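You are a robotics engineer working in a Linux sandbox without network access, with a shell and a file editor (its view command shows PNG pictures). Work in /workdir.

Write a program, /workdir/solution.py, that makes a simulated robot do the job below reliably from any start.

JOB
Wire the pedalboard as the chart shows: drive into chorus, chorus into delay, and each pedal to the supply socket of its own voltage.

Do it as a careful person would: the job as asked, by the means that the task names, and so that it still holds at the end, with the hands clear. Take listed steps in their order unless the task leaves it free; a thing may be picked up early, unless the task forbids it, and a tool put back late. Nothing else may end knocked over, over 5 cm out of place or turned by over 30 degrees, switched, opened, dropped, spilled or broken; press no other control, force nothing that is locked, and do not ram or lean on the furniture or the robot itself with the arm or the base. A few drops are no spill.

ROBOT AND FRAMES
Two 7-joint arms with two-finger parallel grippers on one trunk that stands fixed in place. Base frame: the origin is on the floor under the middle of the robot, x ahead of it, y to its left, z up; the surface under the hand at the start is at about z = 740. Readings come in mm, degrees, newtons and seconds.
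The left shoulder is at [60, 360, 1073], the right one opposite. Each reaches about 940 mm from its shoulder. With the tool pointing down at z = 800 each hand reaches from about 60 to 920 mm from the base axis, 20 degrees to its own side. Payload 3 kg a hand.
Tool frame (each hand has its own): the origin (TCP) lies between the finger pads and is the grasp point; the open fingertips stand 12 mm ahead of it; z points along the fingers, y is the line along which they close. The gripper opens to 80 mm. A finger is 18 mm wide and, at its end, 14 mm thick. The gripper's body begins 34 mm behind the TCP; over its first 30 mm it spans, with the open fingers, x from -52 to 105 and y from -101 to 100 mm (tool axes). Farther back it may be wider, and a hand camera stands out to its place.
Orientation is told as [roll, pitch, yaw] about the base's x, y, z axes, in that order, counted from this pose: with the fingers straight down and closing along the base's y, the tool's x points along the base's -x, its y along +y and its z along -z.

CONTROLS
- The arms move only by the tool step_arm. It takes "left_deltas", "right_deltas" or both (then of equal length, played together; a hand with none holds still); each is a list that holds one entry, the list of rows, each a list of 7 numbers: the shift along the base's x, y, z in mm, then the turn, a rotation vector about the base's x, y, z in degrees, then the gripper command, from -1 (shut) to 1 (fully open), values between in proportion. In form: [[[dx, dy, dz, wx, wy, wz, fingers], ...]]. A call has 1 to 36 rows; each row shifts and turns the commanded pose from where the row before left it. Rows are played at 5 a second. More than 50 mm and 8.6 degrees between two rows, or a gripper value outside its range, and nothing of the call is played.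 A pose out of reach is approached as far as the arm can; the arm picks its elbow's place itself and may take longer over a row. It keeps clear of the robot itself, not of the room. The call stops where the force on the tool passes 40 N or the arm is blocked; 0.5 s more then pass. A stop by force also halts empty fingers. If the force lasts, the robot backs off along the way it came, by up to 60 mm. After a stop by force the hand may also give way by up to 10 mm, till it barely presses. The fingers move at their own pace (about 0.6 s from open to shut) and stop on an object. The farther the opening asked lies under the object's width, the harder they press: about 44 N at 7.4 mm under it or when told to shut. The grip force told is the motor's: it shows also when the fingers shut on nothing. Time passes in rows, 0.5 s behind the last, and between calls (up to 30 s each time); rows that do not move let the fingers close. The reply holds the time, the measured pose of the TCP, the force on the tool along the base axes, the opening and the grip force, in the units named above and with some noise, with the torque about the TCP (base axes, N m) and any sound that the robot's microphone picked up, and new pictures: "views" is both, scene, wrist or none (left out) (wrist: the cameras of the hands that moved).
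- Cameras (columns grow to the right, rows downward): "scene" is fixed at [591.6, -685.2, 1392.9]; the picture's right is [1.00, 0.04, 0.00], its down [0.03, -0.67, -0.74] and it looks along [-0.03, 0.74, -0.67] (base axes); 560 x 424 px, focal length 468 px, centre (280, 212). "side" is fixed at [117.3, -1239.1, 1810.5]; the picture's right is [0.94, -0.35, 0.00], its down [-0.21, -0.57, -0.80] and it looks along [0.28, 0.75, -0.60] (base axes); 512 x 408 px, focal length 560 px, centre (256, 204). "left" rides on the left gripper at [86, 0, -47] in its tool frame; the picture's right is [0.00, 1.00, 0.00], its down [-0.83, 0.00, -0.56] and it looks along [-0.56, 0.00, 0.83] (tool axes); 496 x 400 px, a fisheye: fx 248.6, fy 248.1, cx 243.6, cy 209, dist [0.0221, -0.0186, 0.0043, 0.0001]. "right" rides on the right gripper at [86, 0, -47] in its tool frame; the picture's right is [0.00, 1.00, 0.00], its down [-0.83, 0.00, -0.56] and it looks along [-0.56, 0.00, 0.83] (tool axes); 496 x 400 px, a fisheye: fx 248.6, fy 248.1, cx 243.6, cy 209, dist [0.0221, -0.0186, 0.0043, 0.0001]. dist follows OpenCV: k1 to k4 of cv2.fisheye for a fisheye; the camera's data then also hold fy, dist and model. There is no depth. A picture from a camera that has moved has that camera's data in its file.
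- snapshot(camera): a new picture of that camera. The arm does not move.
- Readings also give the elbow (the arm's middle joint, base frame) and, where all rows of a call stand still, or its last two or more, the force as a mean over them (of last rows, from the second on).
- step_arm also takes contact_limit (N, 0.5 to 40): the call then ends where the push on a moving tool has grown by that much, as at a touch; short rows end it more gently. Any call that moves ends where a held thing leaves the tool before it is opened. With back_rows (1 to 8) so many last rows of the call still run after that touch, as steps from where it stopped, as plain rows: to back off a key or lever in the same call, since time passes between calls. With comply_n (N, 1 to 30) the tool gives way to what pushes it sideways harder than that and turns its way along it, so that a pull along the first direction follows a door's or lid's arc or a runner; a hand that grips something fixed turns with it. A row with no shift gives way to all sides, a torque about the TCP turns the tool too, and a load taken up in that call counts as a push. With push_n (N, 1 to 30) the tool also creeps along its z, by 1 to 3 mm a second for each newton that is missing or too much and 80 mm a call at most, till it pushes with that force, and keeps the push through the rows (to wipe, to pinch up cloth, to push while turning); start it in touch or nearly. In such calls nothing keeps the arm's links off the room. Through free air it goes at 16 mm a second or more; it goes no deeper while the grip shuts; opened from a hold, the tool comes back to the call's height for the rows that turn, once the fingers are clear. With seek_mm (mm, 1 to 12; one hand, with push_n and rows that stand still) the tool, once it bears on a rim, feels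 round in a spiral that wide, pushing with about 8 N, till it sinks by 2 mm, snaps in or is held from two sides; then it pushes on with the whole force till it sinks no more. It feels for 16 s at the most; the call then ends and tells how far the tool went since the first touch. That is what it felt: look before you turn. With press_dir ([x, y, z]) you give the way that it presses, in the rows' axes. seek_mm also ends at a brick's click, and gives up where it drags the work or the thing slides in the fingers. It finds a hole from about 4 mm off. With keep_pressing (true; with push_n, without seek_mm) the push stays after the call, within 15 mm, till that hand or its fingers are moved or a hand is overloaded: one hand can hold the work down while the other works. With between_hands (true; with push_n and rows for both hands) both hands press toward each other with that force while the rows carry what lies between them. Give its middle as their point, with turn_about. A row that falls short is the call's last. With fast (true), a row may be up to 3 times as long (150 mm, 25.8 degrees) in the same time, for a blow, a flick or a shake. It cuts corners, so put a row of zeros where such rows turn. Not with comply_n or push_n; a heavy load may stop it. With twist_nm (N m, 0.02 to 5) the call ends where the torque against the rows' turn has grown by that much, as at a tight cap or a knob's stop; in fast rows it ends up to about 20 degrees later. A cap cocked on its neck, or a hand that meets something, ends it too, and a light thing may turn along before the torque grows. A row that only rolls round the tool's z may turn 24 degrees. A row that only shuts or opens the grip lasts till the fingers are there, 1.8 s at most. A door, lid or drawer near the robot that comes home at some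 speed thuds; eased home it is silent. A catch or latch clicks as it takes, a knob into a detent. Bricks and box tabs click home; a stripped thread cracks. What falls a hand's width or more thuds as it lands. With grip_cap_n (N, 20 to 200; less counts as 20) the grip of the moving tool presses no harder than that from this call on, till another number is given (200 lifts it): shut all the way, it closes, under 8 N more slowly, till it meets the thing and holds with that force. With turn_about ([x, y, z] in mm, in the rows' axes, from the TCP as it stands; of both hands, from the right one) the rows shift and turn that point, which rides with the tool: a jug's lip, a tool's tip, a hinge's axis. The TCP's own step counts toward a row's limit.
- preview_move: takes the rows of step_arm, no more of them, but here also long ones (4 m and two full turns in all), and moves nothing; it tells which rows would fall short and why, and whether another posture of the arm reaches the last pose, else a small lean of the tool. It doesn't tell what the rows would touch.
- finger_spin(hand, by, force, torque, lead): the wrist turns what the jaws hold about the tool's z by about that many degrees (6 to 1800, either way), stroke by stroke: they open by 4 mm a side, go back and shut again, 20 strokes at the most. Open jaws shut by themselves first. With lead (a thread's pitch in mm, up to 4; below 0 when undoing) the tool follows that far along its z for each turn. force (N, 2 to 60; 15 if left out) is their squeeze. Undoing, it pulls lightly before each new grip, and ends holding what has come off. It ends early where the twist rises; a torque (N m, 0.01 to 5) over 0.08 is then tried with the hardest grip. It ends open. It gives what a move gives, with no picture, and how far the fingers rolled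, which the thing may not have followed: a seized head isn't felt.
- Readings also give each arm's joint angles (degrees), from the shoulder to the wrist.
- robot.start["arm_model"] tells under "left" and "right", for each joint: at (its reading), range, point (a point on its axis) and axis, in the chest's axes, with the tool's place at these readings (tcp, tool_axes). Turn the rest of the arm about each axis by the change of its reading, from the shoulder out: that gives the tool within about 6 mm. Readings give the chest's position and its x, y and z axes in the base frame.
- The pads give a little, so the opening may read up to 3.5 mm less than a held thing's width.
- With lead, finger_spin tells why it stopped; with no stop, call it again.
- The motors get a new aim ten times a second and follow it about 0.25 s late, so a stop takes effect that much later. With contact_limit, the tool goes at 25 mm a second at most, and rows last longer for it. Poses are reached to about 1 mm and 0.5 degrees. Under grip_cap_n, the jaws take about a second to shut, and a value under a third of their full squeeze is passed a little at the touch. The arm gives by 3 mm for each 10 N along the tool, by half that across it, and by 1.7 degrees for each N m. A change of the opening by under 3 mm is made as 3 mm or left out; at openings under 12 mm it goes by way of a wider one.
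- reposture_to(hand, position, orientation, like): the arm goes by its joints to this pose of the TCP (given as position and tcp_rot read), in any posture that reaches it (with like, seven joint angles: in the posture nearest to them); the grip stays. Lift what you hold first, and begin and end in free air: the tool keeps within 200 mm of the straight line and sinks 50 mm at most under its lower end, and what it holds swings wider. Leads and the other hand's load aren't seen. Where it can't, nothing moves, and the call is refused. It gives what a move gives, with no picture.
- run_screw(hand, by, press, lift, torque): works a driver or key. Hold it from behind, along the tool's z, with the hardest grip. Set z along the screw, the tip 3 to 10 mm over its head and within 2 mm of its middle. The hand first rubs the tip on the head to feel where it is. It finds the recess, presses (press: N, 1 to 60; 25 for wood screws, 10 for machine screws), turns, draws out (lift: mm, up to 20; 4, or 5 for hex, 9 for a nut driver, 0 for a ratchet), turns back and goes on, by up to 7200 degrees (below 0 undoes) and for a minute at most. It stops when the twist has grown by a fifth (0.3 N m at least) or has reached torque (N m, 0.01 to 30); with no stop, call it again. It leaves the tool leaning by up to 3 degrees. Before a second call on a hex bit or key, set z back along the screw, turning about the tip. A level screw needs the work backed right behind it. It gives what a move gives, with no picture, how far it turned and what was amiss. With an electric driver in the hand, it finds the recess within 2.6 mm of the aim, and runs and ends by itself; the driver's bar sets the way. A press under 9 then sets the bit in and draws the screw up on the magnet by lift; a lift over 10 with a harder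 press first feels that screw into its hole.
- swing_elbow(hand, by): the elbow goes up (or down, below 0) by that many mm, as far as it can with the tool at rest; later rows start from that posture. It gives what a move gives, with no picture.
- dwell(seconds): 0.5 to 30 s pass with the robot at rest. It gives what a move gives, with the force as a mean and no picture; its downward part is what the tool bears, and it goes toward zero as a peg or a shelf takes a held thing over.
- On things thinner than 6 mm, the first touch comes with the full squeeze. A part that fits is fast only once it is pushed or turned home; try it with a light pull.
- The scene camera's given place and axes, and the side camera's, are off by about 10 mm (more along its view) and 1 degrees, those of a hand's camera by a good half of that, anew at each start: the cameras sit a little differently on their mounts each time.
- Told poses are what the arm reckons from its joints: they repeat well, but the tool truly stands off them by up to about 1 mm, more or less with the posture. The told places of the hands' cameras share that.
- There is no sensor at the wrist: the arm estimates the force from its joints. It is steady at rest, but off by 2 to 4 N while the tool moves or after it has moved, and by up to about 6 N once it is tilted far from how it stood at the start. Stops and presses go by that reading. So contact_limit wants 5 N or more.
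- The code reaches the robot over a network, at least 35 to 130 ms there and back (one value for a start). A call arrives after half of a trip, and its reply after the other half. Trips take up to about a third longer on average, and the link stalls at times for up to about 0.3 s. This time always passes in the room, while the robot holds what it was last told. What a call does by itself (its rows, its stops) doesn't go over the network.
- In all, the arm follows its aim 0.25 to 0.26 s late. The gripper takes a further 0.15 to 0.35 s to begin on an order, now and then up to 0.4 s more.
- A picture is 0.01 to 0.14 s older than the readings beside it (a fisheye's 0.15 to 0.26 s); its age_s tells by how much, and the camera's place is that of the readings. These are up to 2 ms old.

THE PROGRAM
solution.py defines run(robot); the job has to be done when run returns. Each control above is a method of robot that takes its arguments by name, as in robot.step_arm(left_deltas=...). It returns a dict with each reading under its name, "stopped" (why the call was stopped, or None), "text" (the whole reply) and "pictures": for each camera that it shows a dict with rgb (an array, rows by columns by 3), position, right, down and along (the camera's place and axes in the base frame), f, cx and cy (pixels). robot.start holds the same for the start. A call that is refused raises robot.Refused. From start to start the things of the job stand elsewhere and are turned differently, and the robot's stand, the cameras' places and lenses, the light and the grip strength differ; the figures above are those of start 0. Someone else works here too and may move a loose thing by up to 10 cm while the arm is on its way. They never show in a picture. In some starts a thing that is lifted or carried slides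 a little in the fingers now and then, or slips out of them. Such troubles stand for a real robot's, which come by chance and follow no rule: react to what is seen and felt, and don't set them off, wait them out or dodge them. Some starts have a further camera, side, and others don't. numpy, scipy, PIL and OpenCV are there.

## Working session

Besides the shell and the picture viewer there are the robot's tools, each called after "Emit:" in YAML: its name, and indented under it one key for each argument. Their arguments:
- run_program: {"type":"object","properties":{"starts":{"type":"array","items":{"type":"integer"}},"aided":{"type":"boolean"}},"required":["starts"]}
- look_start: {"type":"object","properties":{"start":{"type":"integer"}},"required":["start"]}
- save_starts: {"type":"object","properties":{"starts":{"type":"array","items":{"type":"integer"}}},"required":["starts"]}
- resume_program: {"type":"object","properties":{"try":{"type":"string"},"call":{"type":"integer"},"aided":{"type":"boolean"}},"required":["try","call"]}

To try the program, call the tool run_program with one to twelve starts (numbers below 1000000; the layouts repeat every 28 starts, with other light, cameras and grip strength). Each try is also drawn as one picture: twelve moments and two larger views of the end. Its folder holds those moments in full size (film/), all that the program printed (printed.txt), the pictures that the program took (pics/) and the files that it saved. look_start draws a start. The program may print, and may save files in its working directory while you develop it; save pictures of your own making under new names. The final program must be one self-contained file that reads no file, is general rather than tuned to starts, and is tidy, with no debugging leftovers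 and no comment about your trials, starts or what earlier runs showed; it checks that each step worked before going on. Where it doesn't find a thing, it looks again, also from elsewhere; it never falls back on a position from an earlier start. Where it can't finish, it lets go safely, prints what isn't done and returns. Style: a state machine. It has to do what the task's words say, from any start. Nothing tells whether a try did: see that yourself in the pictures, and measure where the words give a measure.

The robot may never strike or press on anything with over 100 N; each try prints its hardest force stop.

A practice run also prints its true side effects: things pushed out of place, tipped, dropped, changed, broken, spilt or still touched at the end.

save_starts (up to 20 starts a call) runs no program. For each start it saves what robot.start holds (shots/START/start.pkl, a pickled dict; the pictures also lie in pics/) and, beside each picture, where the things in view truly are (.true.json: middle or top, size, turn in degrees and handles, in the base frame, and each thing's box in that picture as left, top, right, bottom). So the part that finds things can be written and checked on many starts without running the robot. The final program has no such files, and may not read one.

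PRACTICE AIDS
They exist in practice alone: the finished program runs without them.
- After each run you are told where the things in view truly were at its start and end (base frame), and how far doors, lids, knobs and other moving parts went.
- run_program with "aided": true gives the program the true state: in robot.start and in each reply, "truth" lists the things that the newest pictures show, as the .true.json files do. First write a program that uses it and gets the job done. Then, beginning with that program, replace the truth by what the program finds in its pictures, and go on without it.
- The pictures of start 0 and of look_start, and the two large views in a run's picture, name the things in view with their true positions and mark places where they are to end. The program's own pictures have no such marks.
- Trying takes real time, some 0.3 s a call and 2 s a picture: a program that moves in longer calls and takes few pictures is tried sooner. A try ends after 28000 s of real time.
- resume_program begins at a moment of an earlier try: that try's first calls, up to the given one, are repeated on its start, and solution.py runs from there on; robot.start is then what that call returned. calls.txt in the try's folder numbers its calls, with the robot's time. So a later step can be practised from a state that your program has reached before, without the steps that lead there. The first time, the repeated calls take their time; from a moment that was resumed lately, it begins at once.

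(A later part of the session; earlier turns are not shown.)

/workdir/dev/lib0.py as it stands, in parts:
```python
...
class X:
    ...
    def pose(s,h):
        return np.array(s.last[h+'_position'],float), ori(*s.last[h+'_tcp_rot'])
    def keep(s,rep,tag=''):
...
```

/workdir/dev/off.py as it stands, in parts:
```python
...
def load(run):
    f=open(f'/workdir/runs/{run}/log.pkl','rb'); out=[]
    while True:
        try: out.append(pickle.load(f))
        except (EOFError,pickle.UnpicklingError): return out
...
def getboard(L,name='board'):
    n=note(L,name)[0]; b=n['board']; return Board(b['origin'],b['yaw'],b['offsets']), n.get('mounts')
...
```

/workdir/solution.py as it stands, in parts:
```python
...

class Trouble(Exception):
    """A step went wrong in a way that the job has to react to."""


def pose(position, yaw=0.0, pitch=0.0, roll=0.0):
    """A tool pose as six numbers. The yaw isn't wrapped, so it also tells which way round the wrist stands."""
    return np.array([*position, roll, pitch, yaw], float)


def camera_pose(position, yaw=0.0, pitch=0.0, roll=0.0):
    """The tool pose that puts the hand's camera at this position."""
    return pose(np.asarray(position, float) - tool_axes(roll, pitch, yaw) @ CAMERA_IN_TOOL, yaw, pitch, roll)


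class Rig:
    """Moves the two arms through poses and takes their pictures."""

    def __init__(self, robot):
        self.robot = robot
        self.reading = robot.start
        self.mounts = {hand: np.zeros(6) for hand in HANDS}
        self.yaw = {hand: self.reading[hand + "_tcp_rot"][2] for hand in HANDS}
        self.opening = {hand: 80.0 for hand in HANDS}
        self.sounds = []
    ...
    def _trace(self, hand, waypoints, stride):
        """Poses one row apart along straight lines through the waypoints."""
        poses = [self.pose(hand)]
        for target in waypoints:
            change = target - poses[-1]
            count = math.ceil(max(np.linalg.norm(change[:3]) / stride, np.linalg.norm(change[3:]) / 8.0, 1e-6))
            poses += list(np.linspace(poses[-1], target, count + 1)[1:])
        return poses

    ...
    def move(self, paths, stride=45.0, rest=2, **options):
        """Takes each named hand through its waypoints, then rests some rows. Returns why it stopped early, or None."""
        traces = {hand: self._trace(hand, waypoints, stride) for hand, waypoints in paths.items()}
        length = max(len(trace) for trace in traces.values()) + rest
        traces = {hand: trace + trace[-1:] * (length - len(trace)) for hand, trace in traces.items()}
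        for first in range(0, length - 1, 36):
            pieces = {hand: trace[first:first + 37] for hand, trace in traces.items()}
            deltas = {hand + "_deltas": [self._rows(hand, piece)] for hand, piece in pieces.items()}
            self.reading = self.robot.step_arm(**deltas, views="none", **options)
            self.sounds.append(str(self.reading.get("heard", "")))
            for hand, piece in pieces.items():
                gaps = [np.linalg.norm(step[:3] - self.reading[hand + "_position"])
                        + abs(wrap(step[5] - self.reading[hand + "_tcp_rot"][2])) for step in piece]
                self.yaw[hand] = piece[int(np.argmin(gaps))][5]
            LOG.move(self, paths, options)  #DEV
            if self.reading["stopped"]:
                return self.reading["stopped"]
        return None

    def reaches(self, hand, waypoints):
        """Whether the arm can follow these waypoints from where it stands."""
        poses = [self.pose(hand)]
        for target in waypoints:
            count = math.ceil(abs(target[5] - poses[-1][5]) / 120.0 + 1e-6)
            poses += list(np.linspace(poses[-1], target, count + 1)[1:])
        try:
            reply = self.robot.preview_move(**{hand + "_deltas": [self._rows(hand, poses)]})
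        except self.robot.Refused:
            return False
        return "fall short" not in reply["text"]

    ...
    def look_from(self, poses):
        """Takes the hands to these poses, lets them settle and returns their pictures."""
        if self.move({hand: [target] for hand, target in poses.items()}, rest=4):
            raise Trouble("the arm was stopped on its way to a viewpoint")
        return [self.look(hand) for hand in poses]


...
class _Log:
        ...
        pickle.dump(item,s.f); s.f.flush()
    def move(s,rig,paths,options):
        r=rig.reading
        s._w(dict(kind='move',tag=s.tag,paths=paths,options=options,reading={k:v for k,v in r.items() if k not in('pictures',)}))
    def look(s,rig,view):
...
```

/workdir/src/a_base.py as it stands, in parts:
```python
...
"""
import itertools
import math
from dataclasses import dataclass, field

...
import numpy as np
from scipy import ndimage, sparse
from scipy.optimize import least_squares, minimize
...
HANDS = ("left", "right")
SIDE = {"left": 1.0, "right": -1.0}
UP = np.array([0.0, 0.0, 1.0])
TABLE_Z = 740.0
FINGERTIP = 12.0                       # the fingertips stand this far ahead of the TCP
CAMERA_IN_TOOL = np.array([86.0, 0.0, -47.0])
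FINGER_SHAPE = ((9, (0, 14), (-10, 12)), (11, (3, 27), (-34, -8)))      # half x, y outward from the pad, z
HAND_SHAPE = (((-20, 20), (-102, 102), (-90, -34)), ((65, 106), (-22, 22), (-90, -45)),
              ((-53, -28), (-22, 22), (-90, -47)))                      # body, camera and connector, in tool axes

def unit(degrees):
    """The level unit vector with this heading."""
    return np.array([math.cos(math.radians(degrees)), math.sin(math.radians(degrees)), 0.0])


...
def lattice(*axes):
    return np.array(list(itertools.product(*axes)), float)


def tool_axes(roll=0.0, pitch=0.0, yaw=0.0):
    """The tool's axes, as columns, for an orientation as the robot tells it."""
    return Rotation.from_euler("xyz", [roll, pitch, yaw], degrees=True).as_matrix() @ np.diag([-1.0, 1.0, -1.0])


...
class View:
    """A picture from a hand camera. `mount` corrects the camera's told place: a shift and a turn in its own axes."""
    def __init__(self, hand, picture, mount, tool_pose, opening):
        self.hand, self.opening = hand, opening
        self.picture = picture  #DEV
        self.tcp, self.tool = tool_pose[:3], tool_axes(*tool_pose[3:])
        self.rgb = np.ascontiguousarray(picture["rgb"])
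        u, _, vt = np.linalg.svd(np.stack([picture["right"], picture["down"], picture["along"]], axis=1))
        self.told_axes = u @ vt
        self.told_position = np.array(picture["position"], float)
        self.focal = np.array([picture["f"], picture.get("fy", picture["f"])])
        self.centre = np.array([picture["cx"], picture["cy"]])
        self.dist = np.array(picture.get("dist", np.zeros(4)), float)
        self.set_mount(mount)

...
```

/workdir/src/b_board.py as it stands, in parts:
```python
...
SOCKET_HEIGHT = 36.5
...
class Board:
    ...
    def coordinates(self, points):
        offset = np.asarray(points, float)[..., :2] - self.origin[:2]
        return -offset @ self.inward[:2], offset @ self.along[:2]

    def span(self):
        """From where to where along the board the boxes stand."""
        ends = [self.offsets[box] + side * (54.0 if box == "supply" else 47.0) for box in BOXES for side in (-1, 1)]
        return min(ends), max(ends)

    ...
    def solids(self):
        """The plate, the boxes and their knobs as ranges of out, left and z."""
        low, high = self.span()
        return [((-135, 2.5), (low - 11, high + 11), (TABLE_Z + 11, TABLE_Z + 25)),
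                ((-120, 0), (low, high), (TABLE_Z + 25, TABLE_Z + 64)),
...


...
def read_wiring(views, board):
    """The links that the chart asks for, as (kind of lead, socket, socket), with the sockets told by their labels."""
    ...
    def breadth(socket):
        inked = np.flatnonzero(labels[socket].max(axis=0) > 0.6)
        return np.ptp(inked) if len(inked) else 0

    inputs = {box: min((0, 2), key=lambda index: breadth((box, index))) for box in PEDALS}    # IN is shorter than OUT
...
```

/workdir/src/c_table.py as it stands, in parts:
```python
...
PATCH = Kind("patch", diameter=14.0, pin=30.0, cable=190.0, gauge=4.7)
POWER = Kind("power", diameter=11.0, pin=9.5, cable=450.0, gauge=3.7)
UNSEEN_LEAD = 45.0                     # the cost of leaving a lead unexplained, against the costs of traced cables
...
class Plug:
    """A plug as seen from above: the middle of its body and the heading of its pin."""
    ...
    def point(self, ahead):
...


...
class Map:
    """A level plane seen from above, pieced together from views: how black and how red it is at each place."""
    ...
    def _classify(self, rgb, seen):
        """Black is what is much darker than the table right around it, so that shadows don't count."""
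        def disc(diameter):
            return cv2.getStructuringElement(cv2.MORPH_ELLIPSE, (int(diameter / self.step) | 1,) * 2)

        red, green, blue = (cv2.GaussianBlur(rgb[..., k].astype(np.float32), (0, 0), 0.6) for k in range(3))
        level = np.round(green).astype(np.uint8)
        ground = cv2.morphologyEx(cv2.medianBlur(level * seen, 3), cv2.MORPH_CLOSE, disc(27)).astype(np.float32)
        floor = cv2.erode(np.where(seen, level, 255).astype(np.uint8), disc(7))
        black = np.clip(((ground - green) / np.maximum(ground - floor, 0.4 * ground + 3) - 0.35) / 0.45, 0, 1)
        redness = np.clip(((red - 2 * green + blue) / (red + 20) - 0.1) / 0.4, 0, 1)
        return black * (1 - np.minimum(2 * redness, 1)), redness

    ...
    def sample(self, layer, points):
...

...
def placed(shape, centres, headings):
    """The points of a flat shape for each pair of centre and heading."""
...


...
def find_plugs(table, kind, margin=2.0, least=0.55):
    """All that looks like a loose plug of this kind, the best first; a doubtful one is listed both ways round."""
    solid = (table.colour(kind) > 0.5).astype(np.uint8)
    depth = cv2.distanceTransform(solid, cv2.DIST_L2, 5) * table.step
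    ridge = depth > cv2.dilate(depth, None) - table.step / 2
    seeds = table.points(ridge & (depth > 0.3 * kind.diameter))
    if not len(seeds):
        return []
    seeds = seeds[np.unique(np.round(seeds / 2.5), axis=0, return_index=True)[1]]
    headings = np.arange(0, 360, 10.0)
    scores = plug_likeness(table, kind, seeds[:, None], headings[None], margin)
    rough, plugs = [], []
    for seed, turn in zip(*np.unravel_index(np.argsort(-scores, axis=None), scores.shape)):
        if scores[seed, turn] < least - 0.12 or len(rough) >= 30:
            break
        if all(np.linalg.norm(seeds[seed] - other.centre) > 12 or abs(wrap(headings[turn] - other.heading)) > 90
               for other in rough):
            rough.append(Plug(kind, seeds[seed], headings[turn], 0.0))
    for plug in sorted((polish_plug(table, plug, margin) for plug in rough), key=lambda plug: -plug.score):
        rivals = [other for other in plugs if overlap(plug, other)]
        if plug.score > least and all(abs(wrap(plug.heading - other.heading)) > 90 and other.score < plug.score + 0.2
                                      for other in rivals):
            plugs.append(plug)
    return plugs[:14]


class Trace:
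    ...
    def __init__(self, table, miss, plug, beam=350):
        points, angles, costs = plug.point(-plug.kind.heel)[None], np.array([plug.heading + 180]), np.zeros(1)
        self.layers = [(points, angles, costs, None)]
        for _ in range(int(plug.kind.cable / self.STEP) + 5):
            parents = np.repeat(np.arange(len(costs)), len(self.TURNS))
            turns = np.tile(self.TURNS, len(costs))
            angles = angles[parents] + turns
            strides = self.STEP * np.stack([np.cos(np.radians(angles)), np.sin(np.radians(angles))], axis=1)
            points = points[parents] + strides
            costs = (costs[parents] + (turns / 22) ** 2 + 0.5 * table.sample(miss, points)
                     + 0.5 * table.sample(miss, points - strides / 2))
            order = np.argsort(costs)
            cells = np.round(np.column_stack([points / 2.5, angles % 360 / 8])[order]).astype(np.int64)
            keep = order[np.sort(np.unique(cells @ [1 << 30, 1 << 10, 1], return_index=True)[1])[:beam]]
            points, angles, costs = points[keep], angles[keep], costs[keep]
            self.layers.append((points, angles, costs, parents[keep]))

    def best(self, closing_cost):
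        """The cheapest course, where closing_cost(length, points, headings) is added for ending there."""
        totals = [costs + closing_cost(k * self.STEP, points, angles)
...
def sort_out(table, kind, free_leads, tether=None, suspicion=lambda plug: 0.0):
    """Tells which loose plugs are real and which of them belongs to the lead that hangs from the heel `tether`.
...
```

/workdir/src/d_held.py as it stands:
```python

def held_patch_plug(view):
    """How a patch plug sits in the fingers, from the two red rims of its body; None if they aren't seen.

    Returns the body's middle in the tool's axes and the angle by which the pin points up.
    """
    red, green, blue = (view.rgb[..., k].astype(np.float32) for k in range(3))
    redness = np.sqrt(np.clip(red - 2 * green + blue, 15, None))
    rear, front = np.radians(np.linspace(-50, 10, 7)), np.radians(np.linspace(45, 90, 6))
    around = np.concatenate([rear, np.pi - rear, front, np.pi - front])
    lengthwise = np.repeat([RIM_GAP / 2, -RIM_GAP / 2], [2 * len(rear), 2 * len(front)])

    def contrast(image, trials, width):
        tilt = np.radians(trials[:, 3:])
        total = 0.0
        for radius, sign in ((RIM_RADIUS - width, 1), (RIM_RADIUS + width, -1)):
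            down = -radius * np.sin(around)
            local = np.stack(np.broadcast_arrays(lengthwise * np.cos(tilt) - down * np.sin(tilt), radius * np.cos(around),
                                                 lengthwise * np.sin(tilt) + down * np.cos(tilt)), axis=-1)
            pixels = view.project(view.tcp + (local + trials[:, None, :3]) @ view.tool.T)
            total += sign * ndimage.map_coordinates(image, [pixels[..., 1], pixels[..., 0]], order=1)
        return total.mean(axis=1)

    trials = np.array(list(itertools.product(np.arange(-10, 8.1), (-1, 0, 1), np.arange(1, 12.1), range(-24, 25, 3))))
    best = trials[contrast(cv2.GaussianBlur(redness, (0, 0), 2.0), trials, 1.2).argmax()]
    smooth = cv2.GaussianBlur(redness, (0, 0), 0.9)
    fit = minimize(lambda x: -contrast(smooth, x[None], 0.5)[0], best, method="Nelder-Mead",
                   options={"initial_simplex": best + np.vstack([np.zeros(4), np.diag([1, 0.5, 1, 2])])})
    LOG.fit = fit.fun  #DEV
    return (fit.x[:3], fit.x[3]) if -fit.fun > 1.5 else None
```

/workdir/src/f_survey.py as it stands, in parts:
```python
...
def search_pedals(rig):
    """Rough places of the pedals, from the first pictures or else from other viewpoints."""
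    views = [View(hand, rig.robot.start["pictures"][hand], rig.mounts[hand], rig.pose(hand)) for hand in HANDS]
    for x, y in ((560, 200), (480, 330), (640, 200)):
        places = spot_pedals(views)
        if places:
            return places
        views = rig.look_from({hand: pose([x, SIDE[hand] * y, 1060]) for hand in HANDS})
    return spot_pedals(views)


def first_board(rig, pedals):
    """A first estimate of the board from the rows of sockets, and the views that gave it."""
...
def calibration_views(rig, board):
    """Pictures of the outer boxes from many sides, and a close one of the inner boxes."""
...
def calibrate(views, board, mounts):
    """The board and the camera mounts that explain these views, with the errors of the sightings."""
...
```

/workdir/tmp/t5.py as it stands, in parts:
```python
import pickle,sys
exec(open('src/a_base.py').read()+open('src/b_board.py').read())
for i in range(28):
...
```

View /workdir/tmp/a.png

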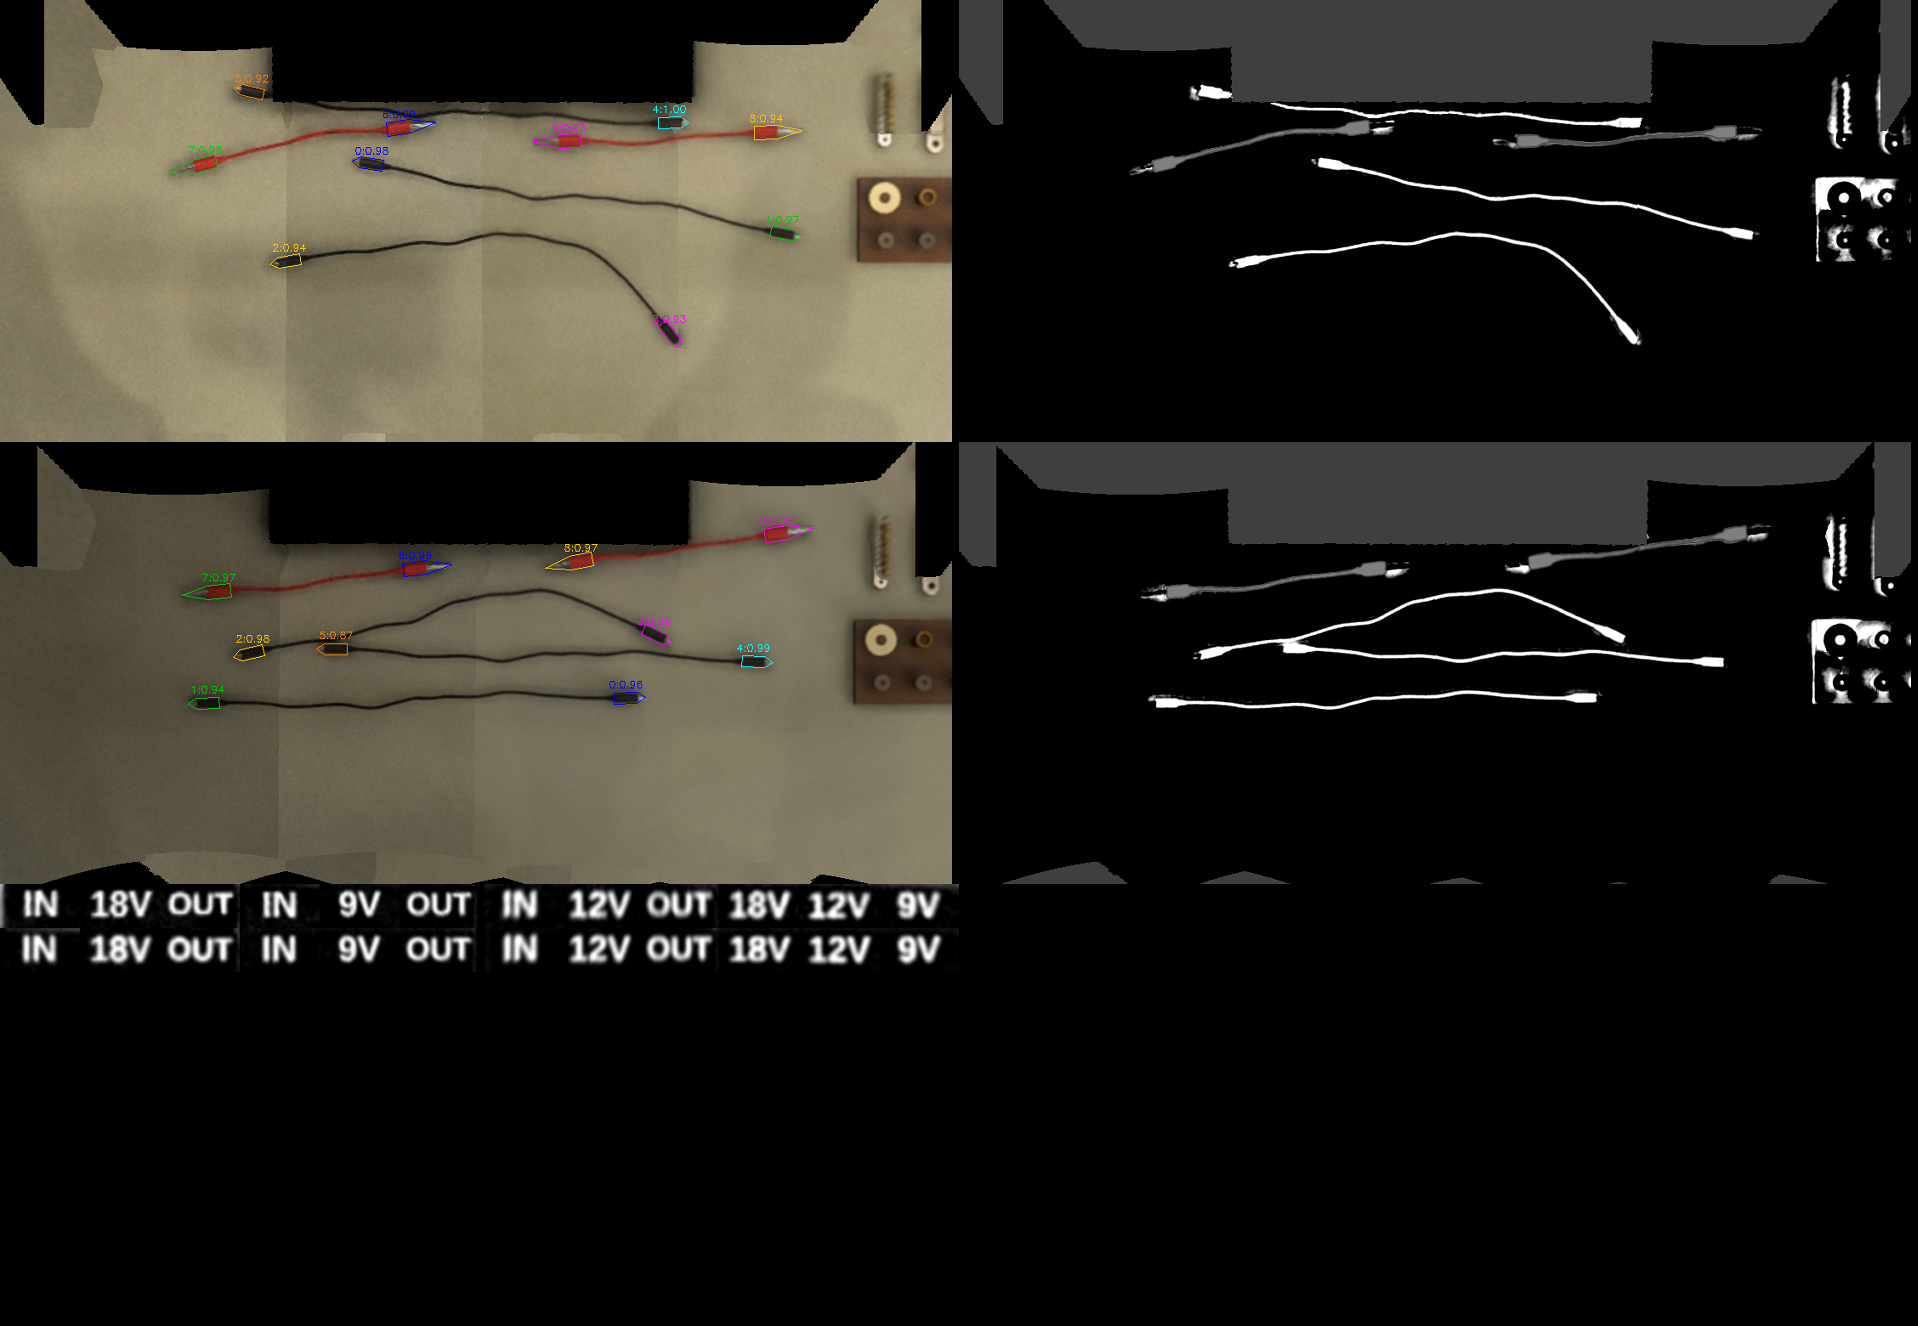

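```bash
cd /workdir && python3 - <<'E'
s=open('src/b_board.py').read()
s=s.replace('''        inked = np.flatnonzero(labels[socket].max(axis=0) > 0.6)
        return np.ptp(inked) if len(inked) else 0
''','''        return int(labels[socket][8:-8, 10:-10].max(axis=0).sum())
''')
open('src/b_board.py','w').write(s)
s=open('src/c_table.py').read()
s=s.replace("(red + 20) - 0.1) / 0.4, 0, 1)","(red + 20) - 0.05) / 0.4, 0, 1)")
s=s.replace('''            self.layers.append((points, angles, costs, parents[keep]))
''','''            self.layers.append((points, angles, costs, parents[keep]))
            if costs[0] > 0.7 * UNSEEN_LEAD:
                break
''')
s=s.replace("return plugs[:14]","return plugs[:20]")
open('src/c_table.py','w').write(s)
s=open('src/d_held.py').read()
s=s.replace('''
def held_patch_plug''','''
RIM_GAP, RIM_RADIUS = 26.4, 7.0


def held_patch_plug''',1)
open('src/d_held.py','w').write('\n'+s)
s=open('src/f_survey.py').read()
s=s.replace('''    views = [View(hand, rig.robot.start["pictures"][hand], rig.mounts[hand], rig.pose(hand)) for hand in HANDS]
''','''    views = [rig.view(hand, rig.robot.start) for hand in HANDS]
''')
open('src/f_survey.py','w').write('\n'+s.lstrip('\n').join(['\n','']))
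E
cat > src/e_rig.py <<'E'


# ---------------------------------------------------------------- the arms

WRIST_BACK, WRIST_ASIDE = 207.0, 88.0      # the wrist's centre, from the TCP: along the tool and across it
ARM_STRETCH = (235.0, 712.0)               # from the shoulder to the wrist's centre


def pose(position, yaw=0.0, pitch=0.0, roll=0.0):
    """A tool pose as six numbers. The yaw isn't wrapped, so it also tells which way round the wrist stands."""
    return np.array([*position, roll, pitch, yaw], float)


def camera_pose(position, yaw=0.0, pitch=0.0, roll=0.0):
    """The tool pose that puts the hand's camera at this position."""
    return pose(np.asarray(position, float) - tool_axes(roll, pitch, yaw) @ CAMERA_IN_TOOL, yaw, pitch, roll)


def shifted(start, shift):
    return start + np.concatenate([shift, np.zeros(3)])


def at_height(start, z):
    return shifted(start, (z - start[2]) * UP)


class Rig:
    """Moves the two arms through poses and takes their pictures."""

    def __init__(self, robot):
        self.robot = robot
        self.reading = robot.start
        self.mounts = {hand: np.zeros(6) for hand in HANDS}
        self.aim = {hand: pose(self.reading[hand + "_position"], *self.reading[hand + "_tcp_rot"][::-1])
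                    for hand in HANDS}
        self.opening = {hand: 80.0 for hand in HANDS}
        self.sounds = ""
        model = robot.start["arm_model"]
        self.shoulder = {hand: np.add(self.reading["chest position"], model[hand]["point"][0]) for hand in HANDS}
        self.wrist_range = {hand: model[hand]["range"][-1] for hand in HANDS}

    def pose(self, hand):
        roll, pitch, yaw = self.reading[hand + "_tcp_rot"]
        return pose(self.reading[hand + "_position"], self.aim[hand][5] + wrap(yaw - self.aim[hand][5]), pitch, roll)

    def width(self, hand):
        return self.reading[hand + "_width"]

    def heard(self, sound):
        """Whether this sound was heard since it was last asked for."""
        found, self.sounds = sound in self.sounds, self.sounds.replace(sound, "")
        return found

    def _posture(self, hand, target):
        """How far the arm is stretched at this pose, and in which direction."""
        approach = tool_axes(*target[3:])[:, 2]
        wrist = target[:3] - WRIST_BACK * approach - self.shoulder[hand]
        across = wrist - approach * (wrist @ approach)
        return (np.linalg.norm(wrist - WRIST_ASIDE * across / np.linalg.norm(across)),
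                math.degrees(math.atan2(wrist[1], wrist[0])))

    def yaw_range(self, hand, target):
        bearing = self._posture(hand, target)[1]
        return bearing + self.wrist_range[hand][0] - 8, bearing + self.wrist_range[hand][1] + 8

    def strain(self, hand, *targets):
        """A cost that grows near the arm's limits and is infinite beyond them."""
        total = 0.0
        for target in targets:
            stretch, (low, high) = self._posture(hand, target)[0], self.yaw_range(hand, target)
            spare_turn = min(target[5] - low, high - target[5])
            if spare_turn < -1e-6 or not ARM_STRETCH[0] < stretch < ARM_STRETCH[1]:
                return np.inf
            total += max(stretch - ARM_STRETCH[1] + 35, 0) / 7 + max(20 - spare_turn, 0) / 10
        return total

    def _rows(self, hand, poses):
        rows = []
        for before, after in zip(poses, poses[1:]):
            turn = Rotation.from_matrix(tool_axes(*after[3:]) @ tool_axes(*before[3:]).T).as_rotvec(degrees=True)
            rows.append([float(x) for x in (*(after[:3] - before[:3]), *turn, self.opening[hand] / 40.0 - 1.0)])
        return rows

    def _trace(self, hand, waypoints, stride, turn):
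        """Poses one row apart along straight lines through the waypoints."""
        poses = [self.aim[hand]]
        for target in waypoints:
            change = target - poses[-1]
            count = math.ceil(max(np.linalg.norm(change[:3]) / stride, np.linalg.norm(change[3:]) / turn, 1e-6))
            poses += list(np.linspace(poses[-1], target, count + 1)[1:])
        return poses

    def move(self, paths, stride=45.0, rest=1, **options):
        """Takes each named hand through its waypoints, then rests some rows. Returns why it stopped early, or None."""
        traces = {hand: self._trace(hand, waypoints, stride, 8.0) for hand, waypoints in paths.items()}
        length = max(len(trace) for trace in traces.values()) + rest
        traces = {hand: trace + trace[-1:] * (length - len(trace)) for hand, trace in traces.items()}
        for first in range(0, length - 1, 36):
            pieces = {hand: trace[first:first + 37] for hand, trace in traces.items()}
            deltas = {hand + "_deltas": [self._rows(hand, piece)] for hand, piece in pieces.items()}
            self.reading = self.robot.step_arm(**deltas, views="none", **options)
            self.sounds += " " + str(self.reading.get("heard") or "")
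            stopped = self.reading["stopped"]
            for hand, piece in pieces.items():
                gaps = [np.linalg.norm(step[:3] - self.reading[hand + "_position"])
                        + abs(wrap(step[5] - self.reading[hand + "_tcp_rot"][2])) for step in piece]
                if not options and gaps[-1] > 12:
                    stopped = stopped or "the arm fell short"
                self.aim[hand] = piece[-1]
                if stopped or "push_n" in options:
                    self.aim[hand] = piece[int(np.argmin(gaps))]
                    self.aim[hand] = self.pose(hand)
            LOG.move(self, paths, options, stopped)  #DEV
            if stopped:
                return stopped
        return None

    def travel(self, paths, stride=45.0, rest=1):
        """A move through free air."""
        stopped = self.move(paths, stride, rest)
        if stopped:
            raise Trouble(stopped)

    def set_fingers(self, hand, opening):
        self.opening[hand] = opening
        self.move({hand: []}, rest=5)

    def reaches(self, hand, waypoints):
        """Whether the arm can follow these waypoints from where it stands."""
        rows = self._rows(hand, self._trace(hand, waypoints, 1000.0, 120.0))
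        try:
            reply = self.robot.preview_move(**{hand + "_deltas": [rows]})
        except self.robot.Refused:
            return False
        LOG.note("preview", text=reply["text"], hand=hand, waypoints=waypoints)  #DEV
        return "fall short" not in reply["text"]

    def view(self, hand, reply):
        return View(hand, reply["pictures"][hand], self.mounts[hand], self.pose(hand), self.width(hand))

    def look(self, hand):
        view = self.view(hand, self.robot.snapshot(camera=hand))
        LOG.look(self, view)  #DEV
        return view

    def look_from(self, poses):
        """Takes the hands to these poses, lets them settle and returns their pictures."""
        self.travel({hand: [target] for hand, target in poses.items()}, rest=4)
        return [self.look(hand) for hand in poses]
E
python3 - <<'E'
s=open('/workdir/src/a_base.py').read()
s=s.replace('''def unit(degrees):''','''class Trouble(Exception):
    """A step went wrong in a way that the job has to react to."""


def unit(degrees):''')
open('/workdir/src/a_base.py','w').write(s)
s=open('/workdir/src/z_dev.py').read()
s=s.replace("def move(s,rig,paths,options):","def move(s,rig,paths,options,stopped=None):").replace("options=options,","options=options,stopped=stopped,")
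open('/workdir/src/z_dev.py','w').write(s)
E
cat > src/g_plan.py <<'E'


# ---------------------------------------------------------------- choosing a grasp and a way

BODY_GRIP = -2.5                       # where a plug is held to be plugged in, from the middle of its body
CARRY_Z = TABLE_Z + 82.0               # the fingers pass over seated plugs
CLEAR_Z = TABLE_Z + 100.0              # the whole hand passes over the knobs
OPEN_GROUND = 150.0                    # from this far out the hand may turn freely at any height


def hand_points(opening):
    """Points all over the lower parts of the hand, in tool axes."""
    def fill(*ranges):
        return lattice(*(np.linspace(a, b, math.ceil(abs(b - a) / 11) + 1) for a, b in ranges))

    fingers = [fill((-length, length), side * (opening / 2 + np.array(breadth)), height)
               for side in (-1, 1) for length, breadth, height in FINGER_SHAPE]
    return np.concatenate(fingers + [fill(x, y, (z[1] - 22, z[1])) for x, y, z in HAND_SHAPE])


@dataclass
class Grasp:
    """A way to take a plug: how far toward its tip, how far off its heading, and with what lean of the hand."""
    plug: Plug
    ahead: float = BODY_GRIP
    skew: float = 0.0
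    pitch: float = 0.0

    @property
    def direct(self):
        """Whether the plug can go into a socket as it is held."""
        return self.ahead == BODY_GRIP and abs(self.skew) <= 12 and -10 <= self.pitch <= 0

    @property
    def thickness(self):
        return self.plug.kind.diameter if self.ahead < self.plug.kind.body / 2 + 9 else 6.0

    @property
    def opening(self):
        skew = math.radians(abs(self.skew))
        return (self.thickness + 11) / math.cos(skew) + 18 * math.tan(skew)

    def pose(self, near_yaw=0.0):
        """The pose with the fingertips on the table, wound the way that is nearest to `near_yaw`."""
        lean = math.radians(abs(self.pitch))
        z = TABLE_Z + FINGERTIP * math.cos(lean) + 9 * math.sin(lean)
        yaw = near_yaw + wrap(self.plug.heading + self.skew - near_yaw)
        return pose([*self.plug.point(self.ahead), z], yaw, self.pitch)

    def awkwardness(self):
        return abs(self.pitch) / 7 + abs(self.skew) / 6 + abs(self.ahead - BODY_GRIP) / 5


def clutter(table, kind, centres, headings, spread=26.0):
    """The share of the ground beside a plug, where the fingers come down, that other things cover."""
    sides = np.linspace(kind.diameter / 2 + 3, spread, 10)
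    points = placed(lattice(np.linspace(-10, 10, 7), np.concatenate([sides, -sides])), centres, headings)
    return np.maximum(table.sample(table.black, points), table.sample(table.red, points)).mean(axis=-1)


@dataclass
class Plan:
    """Which hand takes which plug, the way it then goes, and the socket at its end, if it isn't only laid elsewhere."""
    cost: float
    hand: str
    grasp: Grasp
    yaw: float
    way: list
    socket: tuple = None
    landing: np.ndarray = None


class Planner:
    """Finds the next move for one link, given the table as last seen and the sockets that are taken."""

    def __init__(self, rig, board, table, link, seated, setbacks):
        self.rig, self.board, self.table, self.setbacks = rig, board, table, setbacks
        self.kind, *self.sockets = link
        self.anchor = next((socket for socket in self.sockets if socket in seated), None)
        low, high = board.span()
        self.solids = board.solids() + [((-400, -145), (low - 40, high + 40), (TABLE_Z, TABLE_Z + 300))]
        for socket in seated:
            left = self.left(socket)
            self.solids.append(((0, 40), (left - 7, left + 7), (TABLE_Z, TABLE_Z + SOCKET_HEIGHT + 5)))
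        self.layings = {}

    def left(self, socket):
        return float(self.board.coordinates(self.board.socket(*socket))[1])

    def other(self, socket):
        return self.sockets[1 - self.sockets.index(socket)]

    def side(self, first):
        """1 if the link's other socket lies to the left of this one, else -1."""
        return math.copysign(1, self.left(self.other(first)) - self.left(first))

    def clearance(self, target, opening):
        points = target[:3] + hand_points(opening) @ tool_axes(*target[3:]).T
        out, left = self.board.coordinates(points)
        points = np.column_stack([out, left, points[:, 2]])
        bounds = np.array(self.solids)
        gaps = np.maximum(bounds[:, None, :, 0] - points, points - bounds[:, None, :, 1])
        gaps[..., 2] = points[:, 2] - bounds[:, None, 2, 1]
        return float(np.linalg.norm(np.maximum(gaps, 0), axis=-1).min())

    def grasp_cost(self, grasp):
        target = grasp.pose()
        clearance = self.clearance(target, grasp.opening)
        if clearance < 5:
            return np.inf
        covered = clutter(self.table, self.kind, target[:2], grasp.plug.heading, grasp.opening / 2 + 15)
        setbacks = sum(np.linalg.norm(place - target[:2]) < 14 for place in self.setbacks)
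        return grasp.awkwardness() + max(14 - clearance, 0) + 45 * covered + 12 * setbacks

    def front(self, socket, pitch):
        """The pose at carrying height from which a held plug is lowered in front of its socket."""
        return pose(self.board.place(self.kind.nose + 14, self.left(socket), CARRY_Z), self.board.yaw, pitch)

    def socket_strain(self, hand, socket, pitch):
        """A patch plug may lie tipped, which the hand makes up for by leaning."""
        home = self.board.place(self.kind.body / 2, self.left(socket), TABLE_Z + SOCKET_HEIGHT + 8)
        return self.rig.strain(hand, pose(home, self.board.yaw, pitch + (7 if self.kind is PATCH else 0)))

    def course(self, socket, turn, length):
        """Place and heading of a cable `length` from its seated plug, if it bends by `turn` to the left of the board."""
        steps = (np.arange(40) + 0.5) * length / 40
        headings = self.board.yaw + 180 - turn * np.minimum(steps / min(0.6 * self.kind.cable, 260), 1)
        start = self.board.place(self.kind.body + self.kind.relief, self.left(socket), TABLE_Z)
        return start + sum(map(unit, headings)) * length / 40, headings[-1]

    def second_yaw(self, first, heading):
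        """The winding of the wrist from which the lead's second plug swings round to its socket without a loop."""
        middle = self.board.yaw + 135 * self.side(first)
        return middle + wrap(heading - middle)

    def second_way(self, first, start):
        """From above the lead's second plug round to the front of its socket, with slack in the cable."""
        side, way = self.side(first), []
        if side * (start[5] - self.board.yaw) > 120:
            radius = 0.9 * self.kind.cable / (math.pi / 2)
            place = self.board.place(max(37 + radius, OPEN_GROUND), self.left(first) + side * (radius + 15), CARRY_Z)
            way.append(pose(place, self.board.yaw + 90 * side, start[4]))
        return way + [self.front(self.other(first), start[4])]

    def second_cost(self, first, hand, grasp):
        target = grasp.pose(self.second_yaw(first, grasp.plug.heading))
        return (self.socket_strain(hand, self.other(first), grasp.pitch)
                + self.rig.strain(hand, target, *self.second_way(first, target)[:-1]))

    def laying(self, hand, socket, pitch):
        """The best way to hoist a lead by one plug and lay it out toward this socket: cost, way, other plug's place."""
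        if (hand, socket, pitch) in self.layings:
            return self.layings[hand, socket, pitch]
        kind, best = self.kind, (np.inf, None, None)
        for turn in self.side(socket) * np.array([15, 30, 45, 60, 75, 90]):
            landing, heading = self.course(socket, turn, kind.cable + kind.heel)
            out, left = self.board.coordinates(landing)
            if not OPEN_GROUND + 15 < out < 360 or abs(left - self.board.middle()) > 350:
                continue
            way = []
            for share in np.linspace(1, 0.2, 5):
                place, along = self.course(socket, turn, share * (kind.cable - 65))
                height = CARRY_Z + (kind.cable + kind.nose - 35) * share ** 1.3
                target = pose(place + (height - TABLE_Z) * UP, along - 180, pitch)
                target[5] = np.clip(target[5], *np.add(self.rig.yaw_range(hand, target), (20, -20)))
                way.append(target)
            second = min(self.second_cost(socket, other, Grasp(Plug(kind, landing[:2], heading + error, 1), pitch=lean))
                         + abs(lean) / 7 for other in HANDS for lean in (0, -10)
                         for error in [12 * self.side(socket) * SIDE[other] * (SIDE[other] == self.side(socket))])
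            cost = (self.rig.strain(hand, *way) / 3 + self.socket_strain(hand, socket, pitch) + min(second, 25)
                    + 25 * clutter(self.table, kind, landing[:2], heading, 40) + max(230 - out, 0) / 30)
            if cost < best[0]:
                best = (cost, way + [self.front(socket, pitch)], landing[:2])
        self.layings[hand, socket, pitch] = best
        return best

    def insertions(self, grasp):
        """The plans that take a plug to a socket with this grasp, costed without the grasp itself."""
        for hand in HANDS:
            if self.anchor:
                target = grasp.pose(self.second_yaw(self.anchor, grasp.plug.heading))
                yield Plan(self.second_cost(self.anchor, hand, grasp), hand, grasp, target[5],
                           self.second_way(self.anchor, target), self.other(self.anchor))
                continue
            target = grasp.pose(np.mean(self.rig.yaw_range(hand, grasp.pose())))
            for socket in self.sockets:
                cost, way, landing = self.laying(hand, socket, grasp.pitch)
                yield Plan(cost + self.rig.strain(hand, target), hand, grasp, target[5], way, socket, landing)

    def resting_place(self, hand, grasp, start):
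        """The pose at which to lay a held plug down, clear of other things and handy for its socket, or None."""
        board, kind = self.board, self.kind
        spots = lattice(np.arange(OPEN_GROUND, 340, 20), board.middle() + np.arange(-340, 341, 20), range(-100, 101, 25))
        centres = board.origin[:2] - spots[:, :1] * board.inward[:2] + spots[:, 1:2] * board.along[:2]
        headings, shifts = start[5] + spots[:, 2], centres - start[:2]
        distances = np.linalg.norm(shifts, axis=1)
        costs = (distances / 60 + np.abs(spots[:, 2]) / 25 + np.maximum(-shifts @ unit(start[5])[:2], 0) / 60
                 + 60 * clutter(self.table, kind, centres, headings, 36) + 20 * (distances < 45))
        if self.anchor:
            out, aside = spots[:, 0] - kind.body - kind.relief, spots[:, 1] - self.left(self.anchor)
            natural = board.yaw + 180 - 1.6 * np.degrees(np.arctan2(aside, out))
            costs += np.abs(wrap(headings - natural)) / 8 + np.abs(np.hypot(out, aside) / kind.cable - 0.9) * 15
            costs[np.hypot(out, aside) > kind.cable] = np.inf
        for number in np.argsort(costs)[:400]:
            laid = Plug(kind, centres[number], wrap(headings[number]), 1.0)
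            target = Grasp(laid, grasp.ahead, 0.0, grasp.pitch).pose(headings[number])
            if (np.isfinite(costs[number]) and self.rig.strain(hand, target) < 4
                    and any(plan.cost < 30 for lean in (0, -10) for plan in self.insertions(Grasp(laid, pitch=lean)))):
                return target
        return None

    def plans(self, plugs):
        """Plans for these plugs, the best first: straight into a socket, or else to a better place on the table."""
        options = []
        for plug in plugs:
            nearness = np.clip(self.board.coordinates(plug.centre)[0], 0, 300) / 100
            doubt = 30 * max(0.9 - plug.score, 0)
            for ahead, skew, pitch in itertools.product((BODY_GRIP, 6, 13, 26, 36), (0, -12, 12, -25, 25),
                                                        (0, -10, -20, 15, 30, 42)):
                if ahead > self.kind.nose - 7:
                    continue
                grasp = Grasp(plug, ahead, skew, pitch)
                least = grasp.awkwardness() + nearness + doubt
                if grasp.direct:
                    options += [(least + plan.cost, plan) for plan in self.insertions(grasp)]
                for hand in HANDS:
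                    target = grasp.pose(np.mean(self.rig.yaw_range(hand, grasp.pose())))
                    plan = Plan(RELAYING_COST + self.rig.strain(hand, target), hand, grasp, target[5], [])
                    options.append((least + plan.cost, plan))
        ready = []
        for least, plan in sorted(options, key=lambda option: option[0]) + [(np.inf, None)]:
            ready.sort(key=lambda entry: -entry.cost)
            while ready and ready[-1].cost <= least:
                best = ready.pop()
                if best.socket is None:
                    target = self.resting_place(best.hand, best.grasp, best.grasp.pose(best.yaw))
                    best.way = None if target is None else [at_height(target, CARRY_Z), target]
                if best.way:
                    yield best
            if not np.isfinite(least):
                return
            plan.cost = least + self.grasp_cost(plan.grasp) - plan.grasp.awkwardness()
            if np.isfinite(plan.cost):
                ready.append(plan)

    def withdrawal(self, start):
        """Up a little and straight away from the board, so that the cable comes out from under its edge."""
        out = self.board.coordinates(start[:3])[0]
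        if out >= OPEN_GROUND - 20:
            return [at_height(start, CARRY_Z)]
        raised = at_height(start, max(start[2], TABLE_Z + 55))
        return [raised, at_height(shifted(raised, (out - OPEN_GROUND + 20) * self.board.inward), CARRY_Z)]
E
sed -i 's/^OPEN_GROUND = 150.0 .*/&\nRELAYING_COST = 22.0                   # of an extra move, against the costs of awkward grasps and postures/' src/g_plan.py
cat > src/h_job.py <<'E'


# ---------------------------------------------------------------- the job

# Camera stands over the table, as distance in front of the boxes, height, pitch and shifts along them.
SURVEY_STANDS = ((165, 290, 18, (-115, 115)), (270, 290, 25, (-60, 170)), (110, 250, 5, (-170, 60)))
MOST_ROUNDS = 60                       # of looking at the table and acting
MOST_SETBACKS = 14                     # without a further plug seated


class State(enum.Enum):
    FIND_BOARD = enum.auto()
    SURVEY = enum.auto()
    APPROACH = enum.auto()
    GRIP = enum.auto()
    CARRY = enum.auto()
    INSERT = enum.auto()
    RELEASE = enum.auto()
    SET_DOWN = enum.auto()
    UNPLUG = enum.auto()
    RECOVER = enum.auto()
    CHECK_SOCKETS = enum.auto()
    FINISH = enum.auto()
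    DONE = enum.auto()


class Job:
    """The state machine. Each state is a method of the same name that returns the next state or raises Trouble."""

    def __init__(self, robot):
        self.rig = Rig(robot)
        self.board, self.links = None, []
        self.seated = set()                # sockets that hold their plug
        self.planner = self.plan = None
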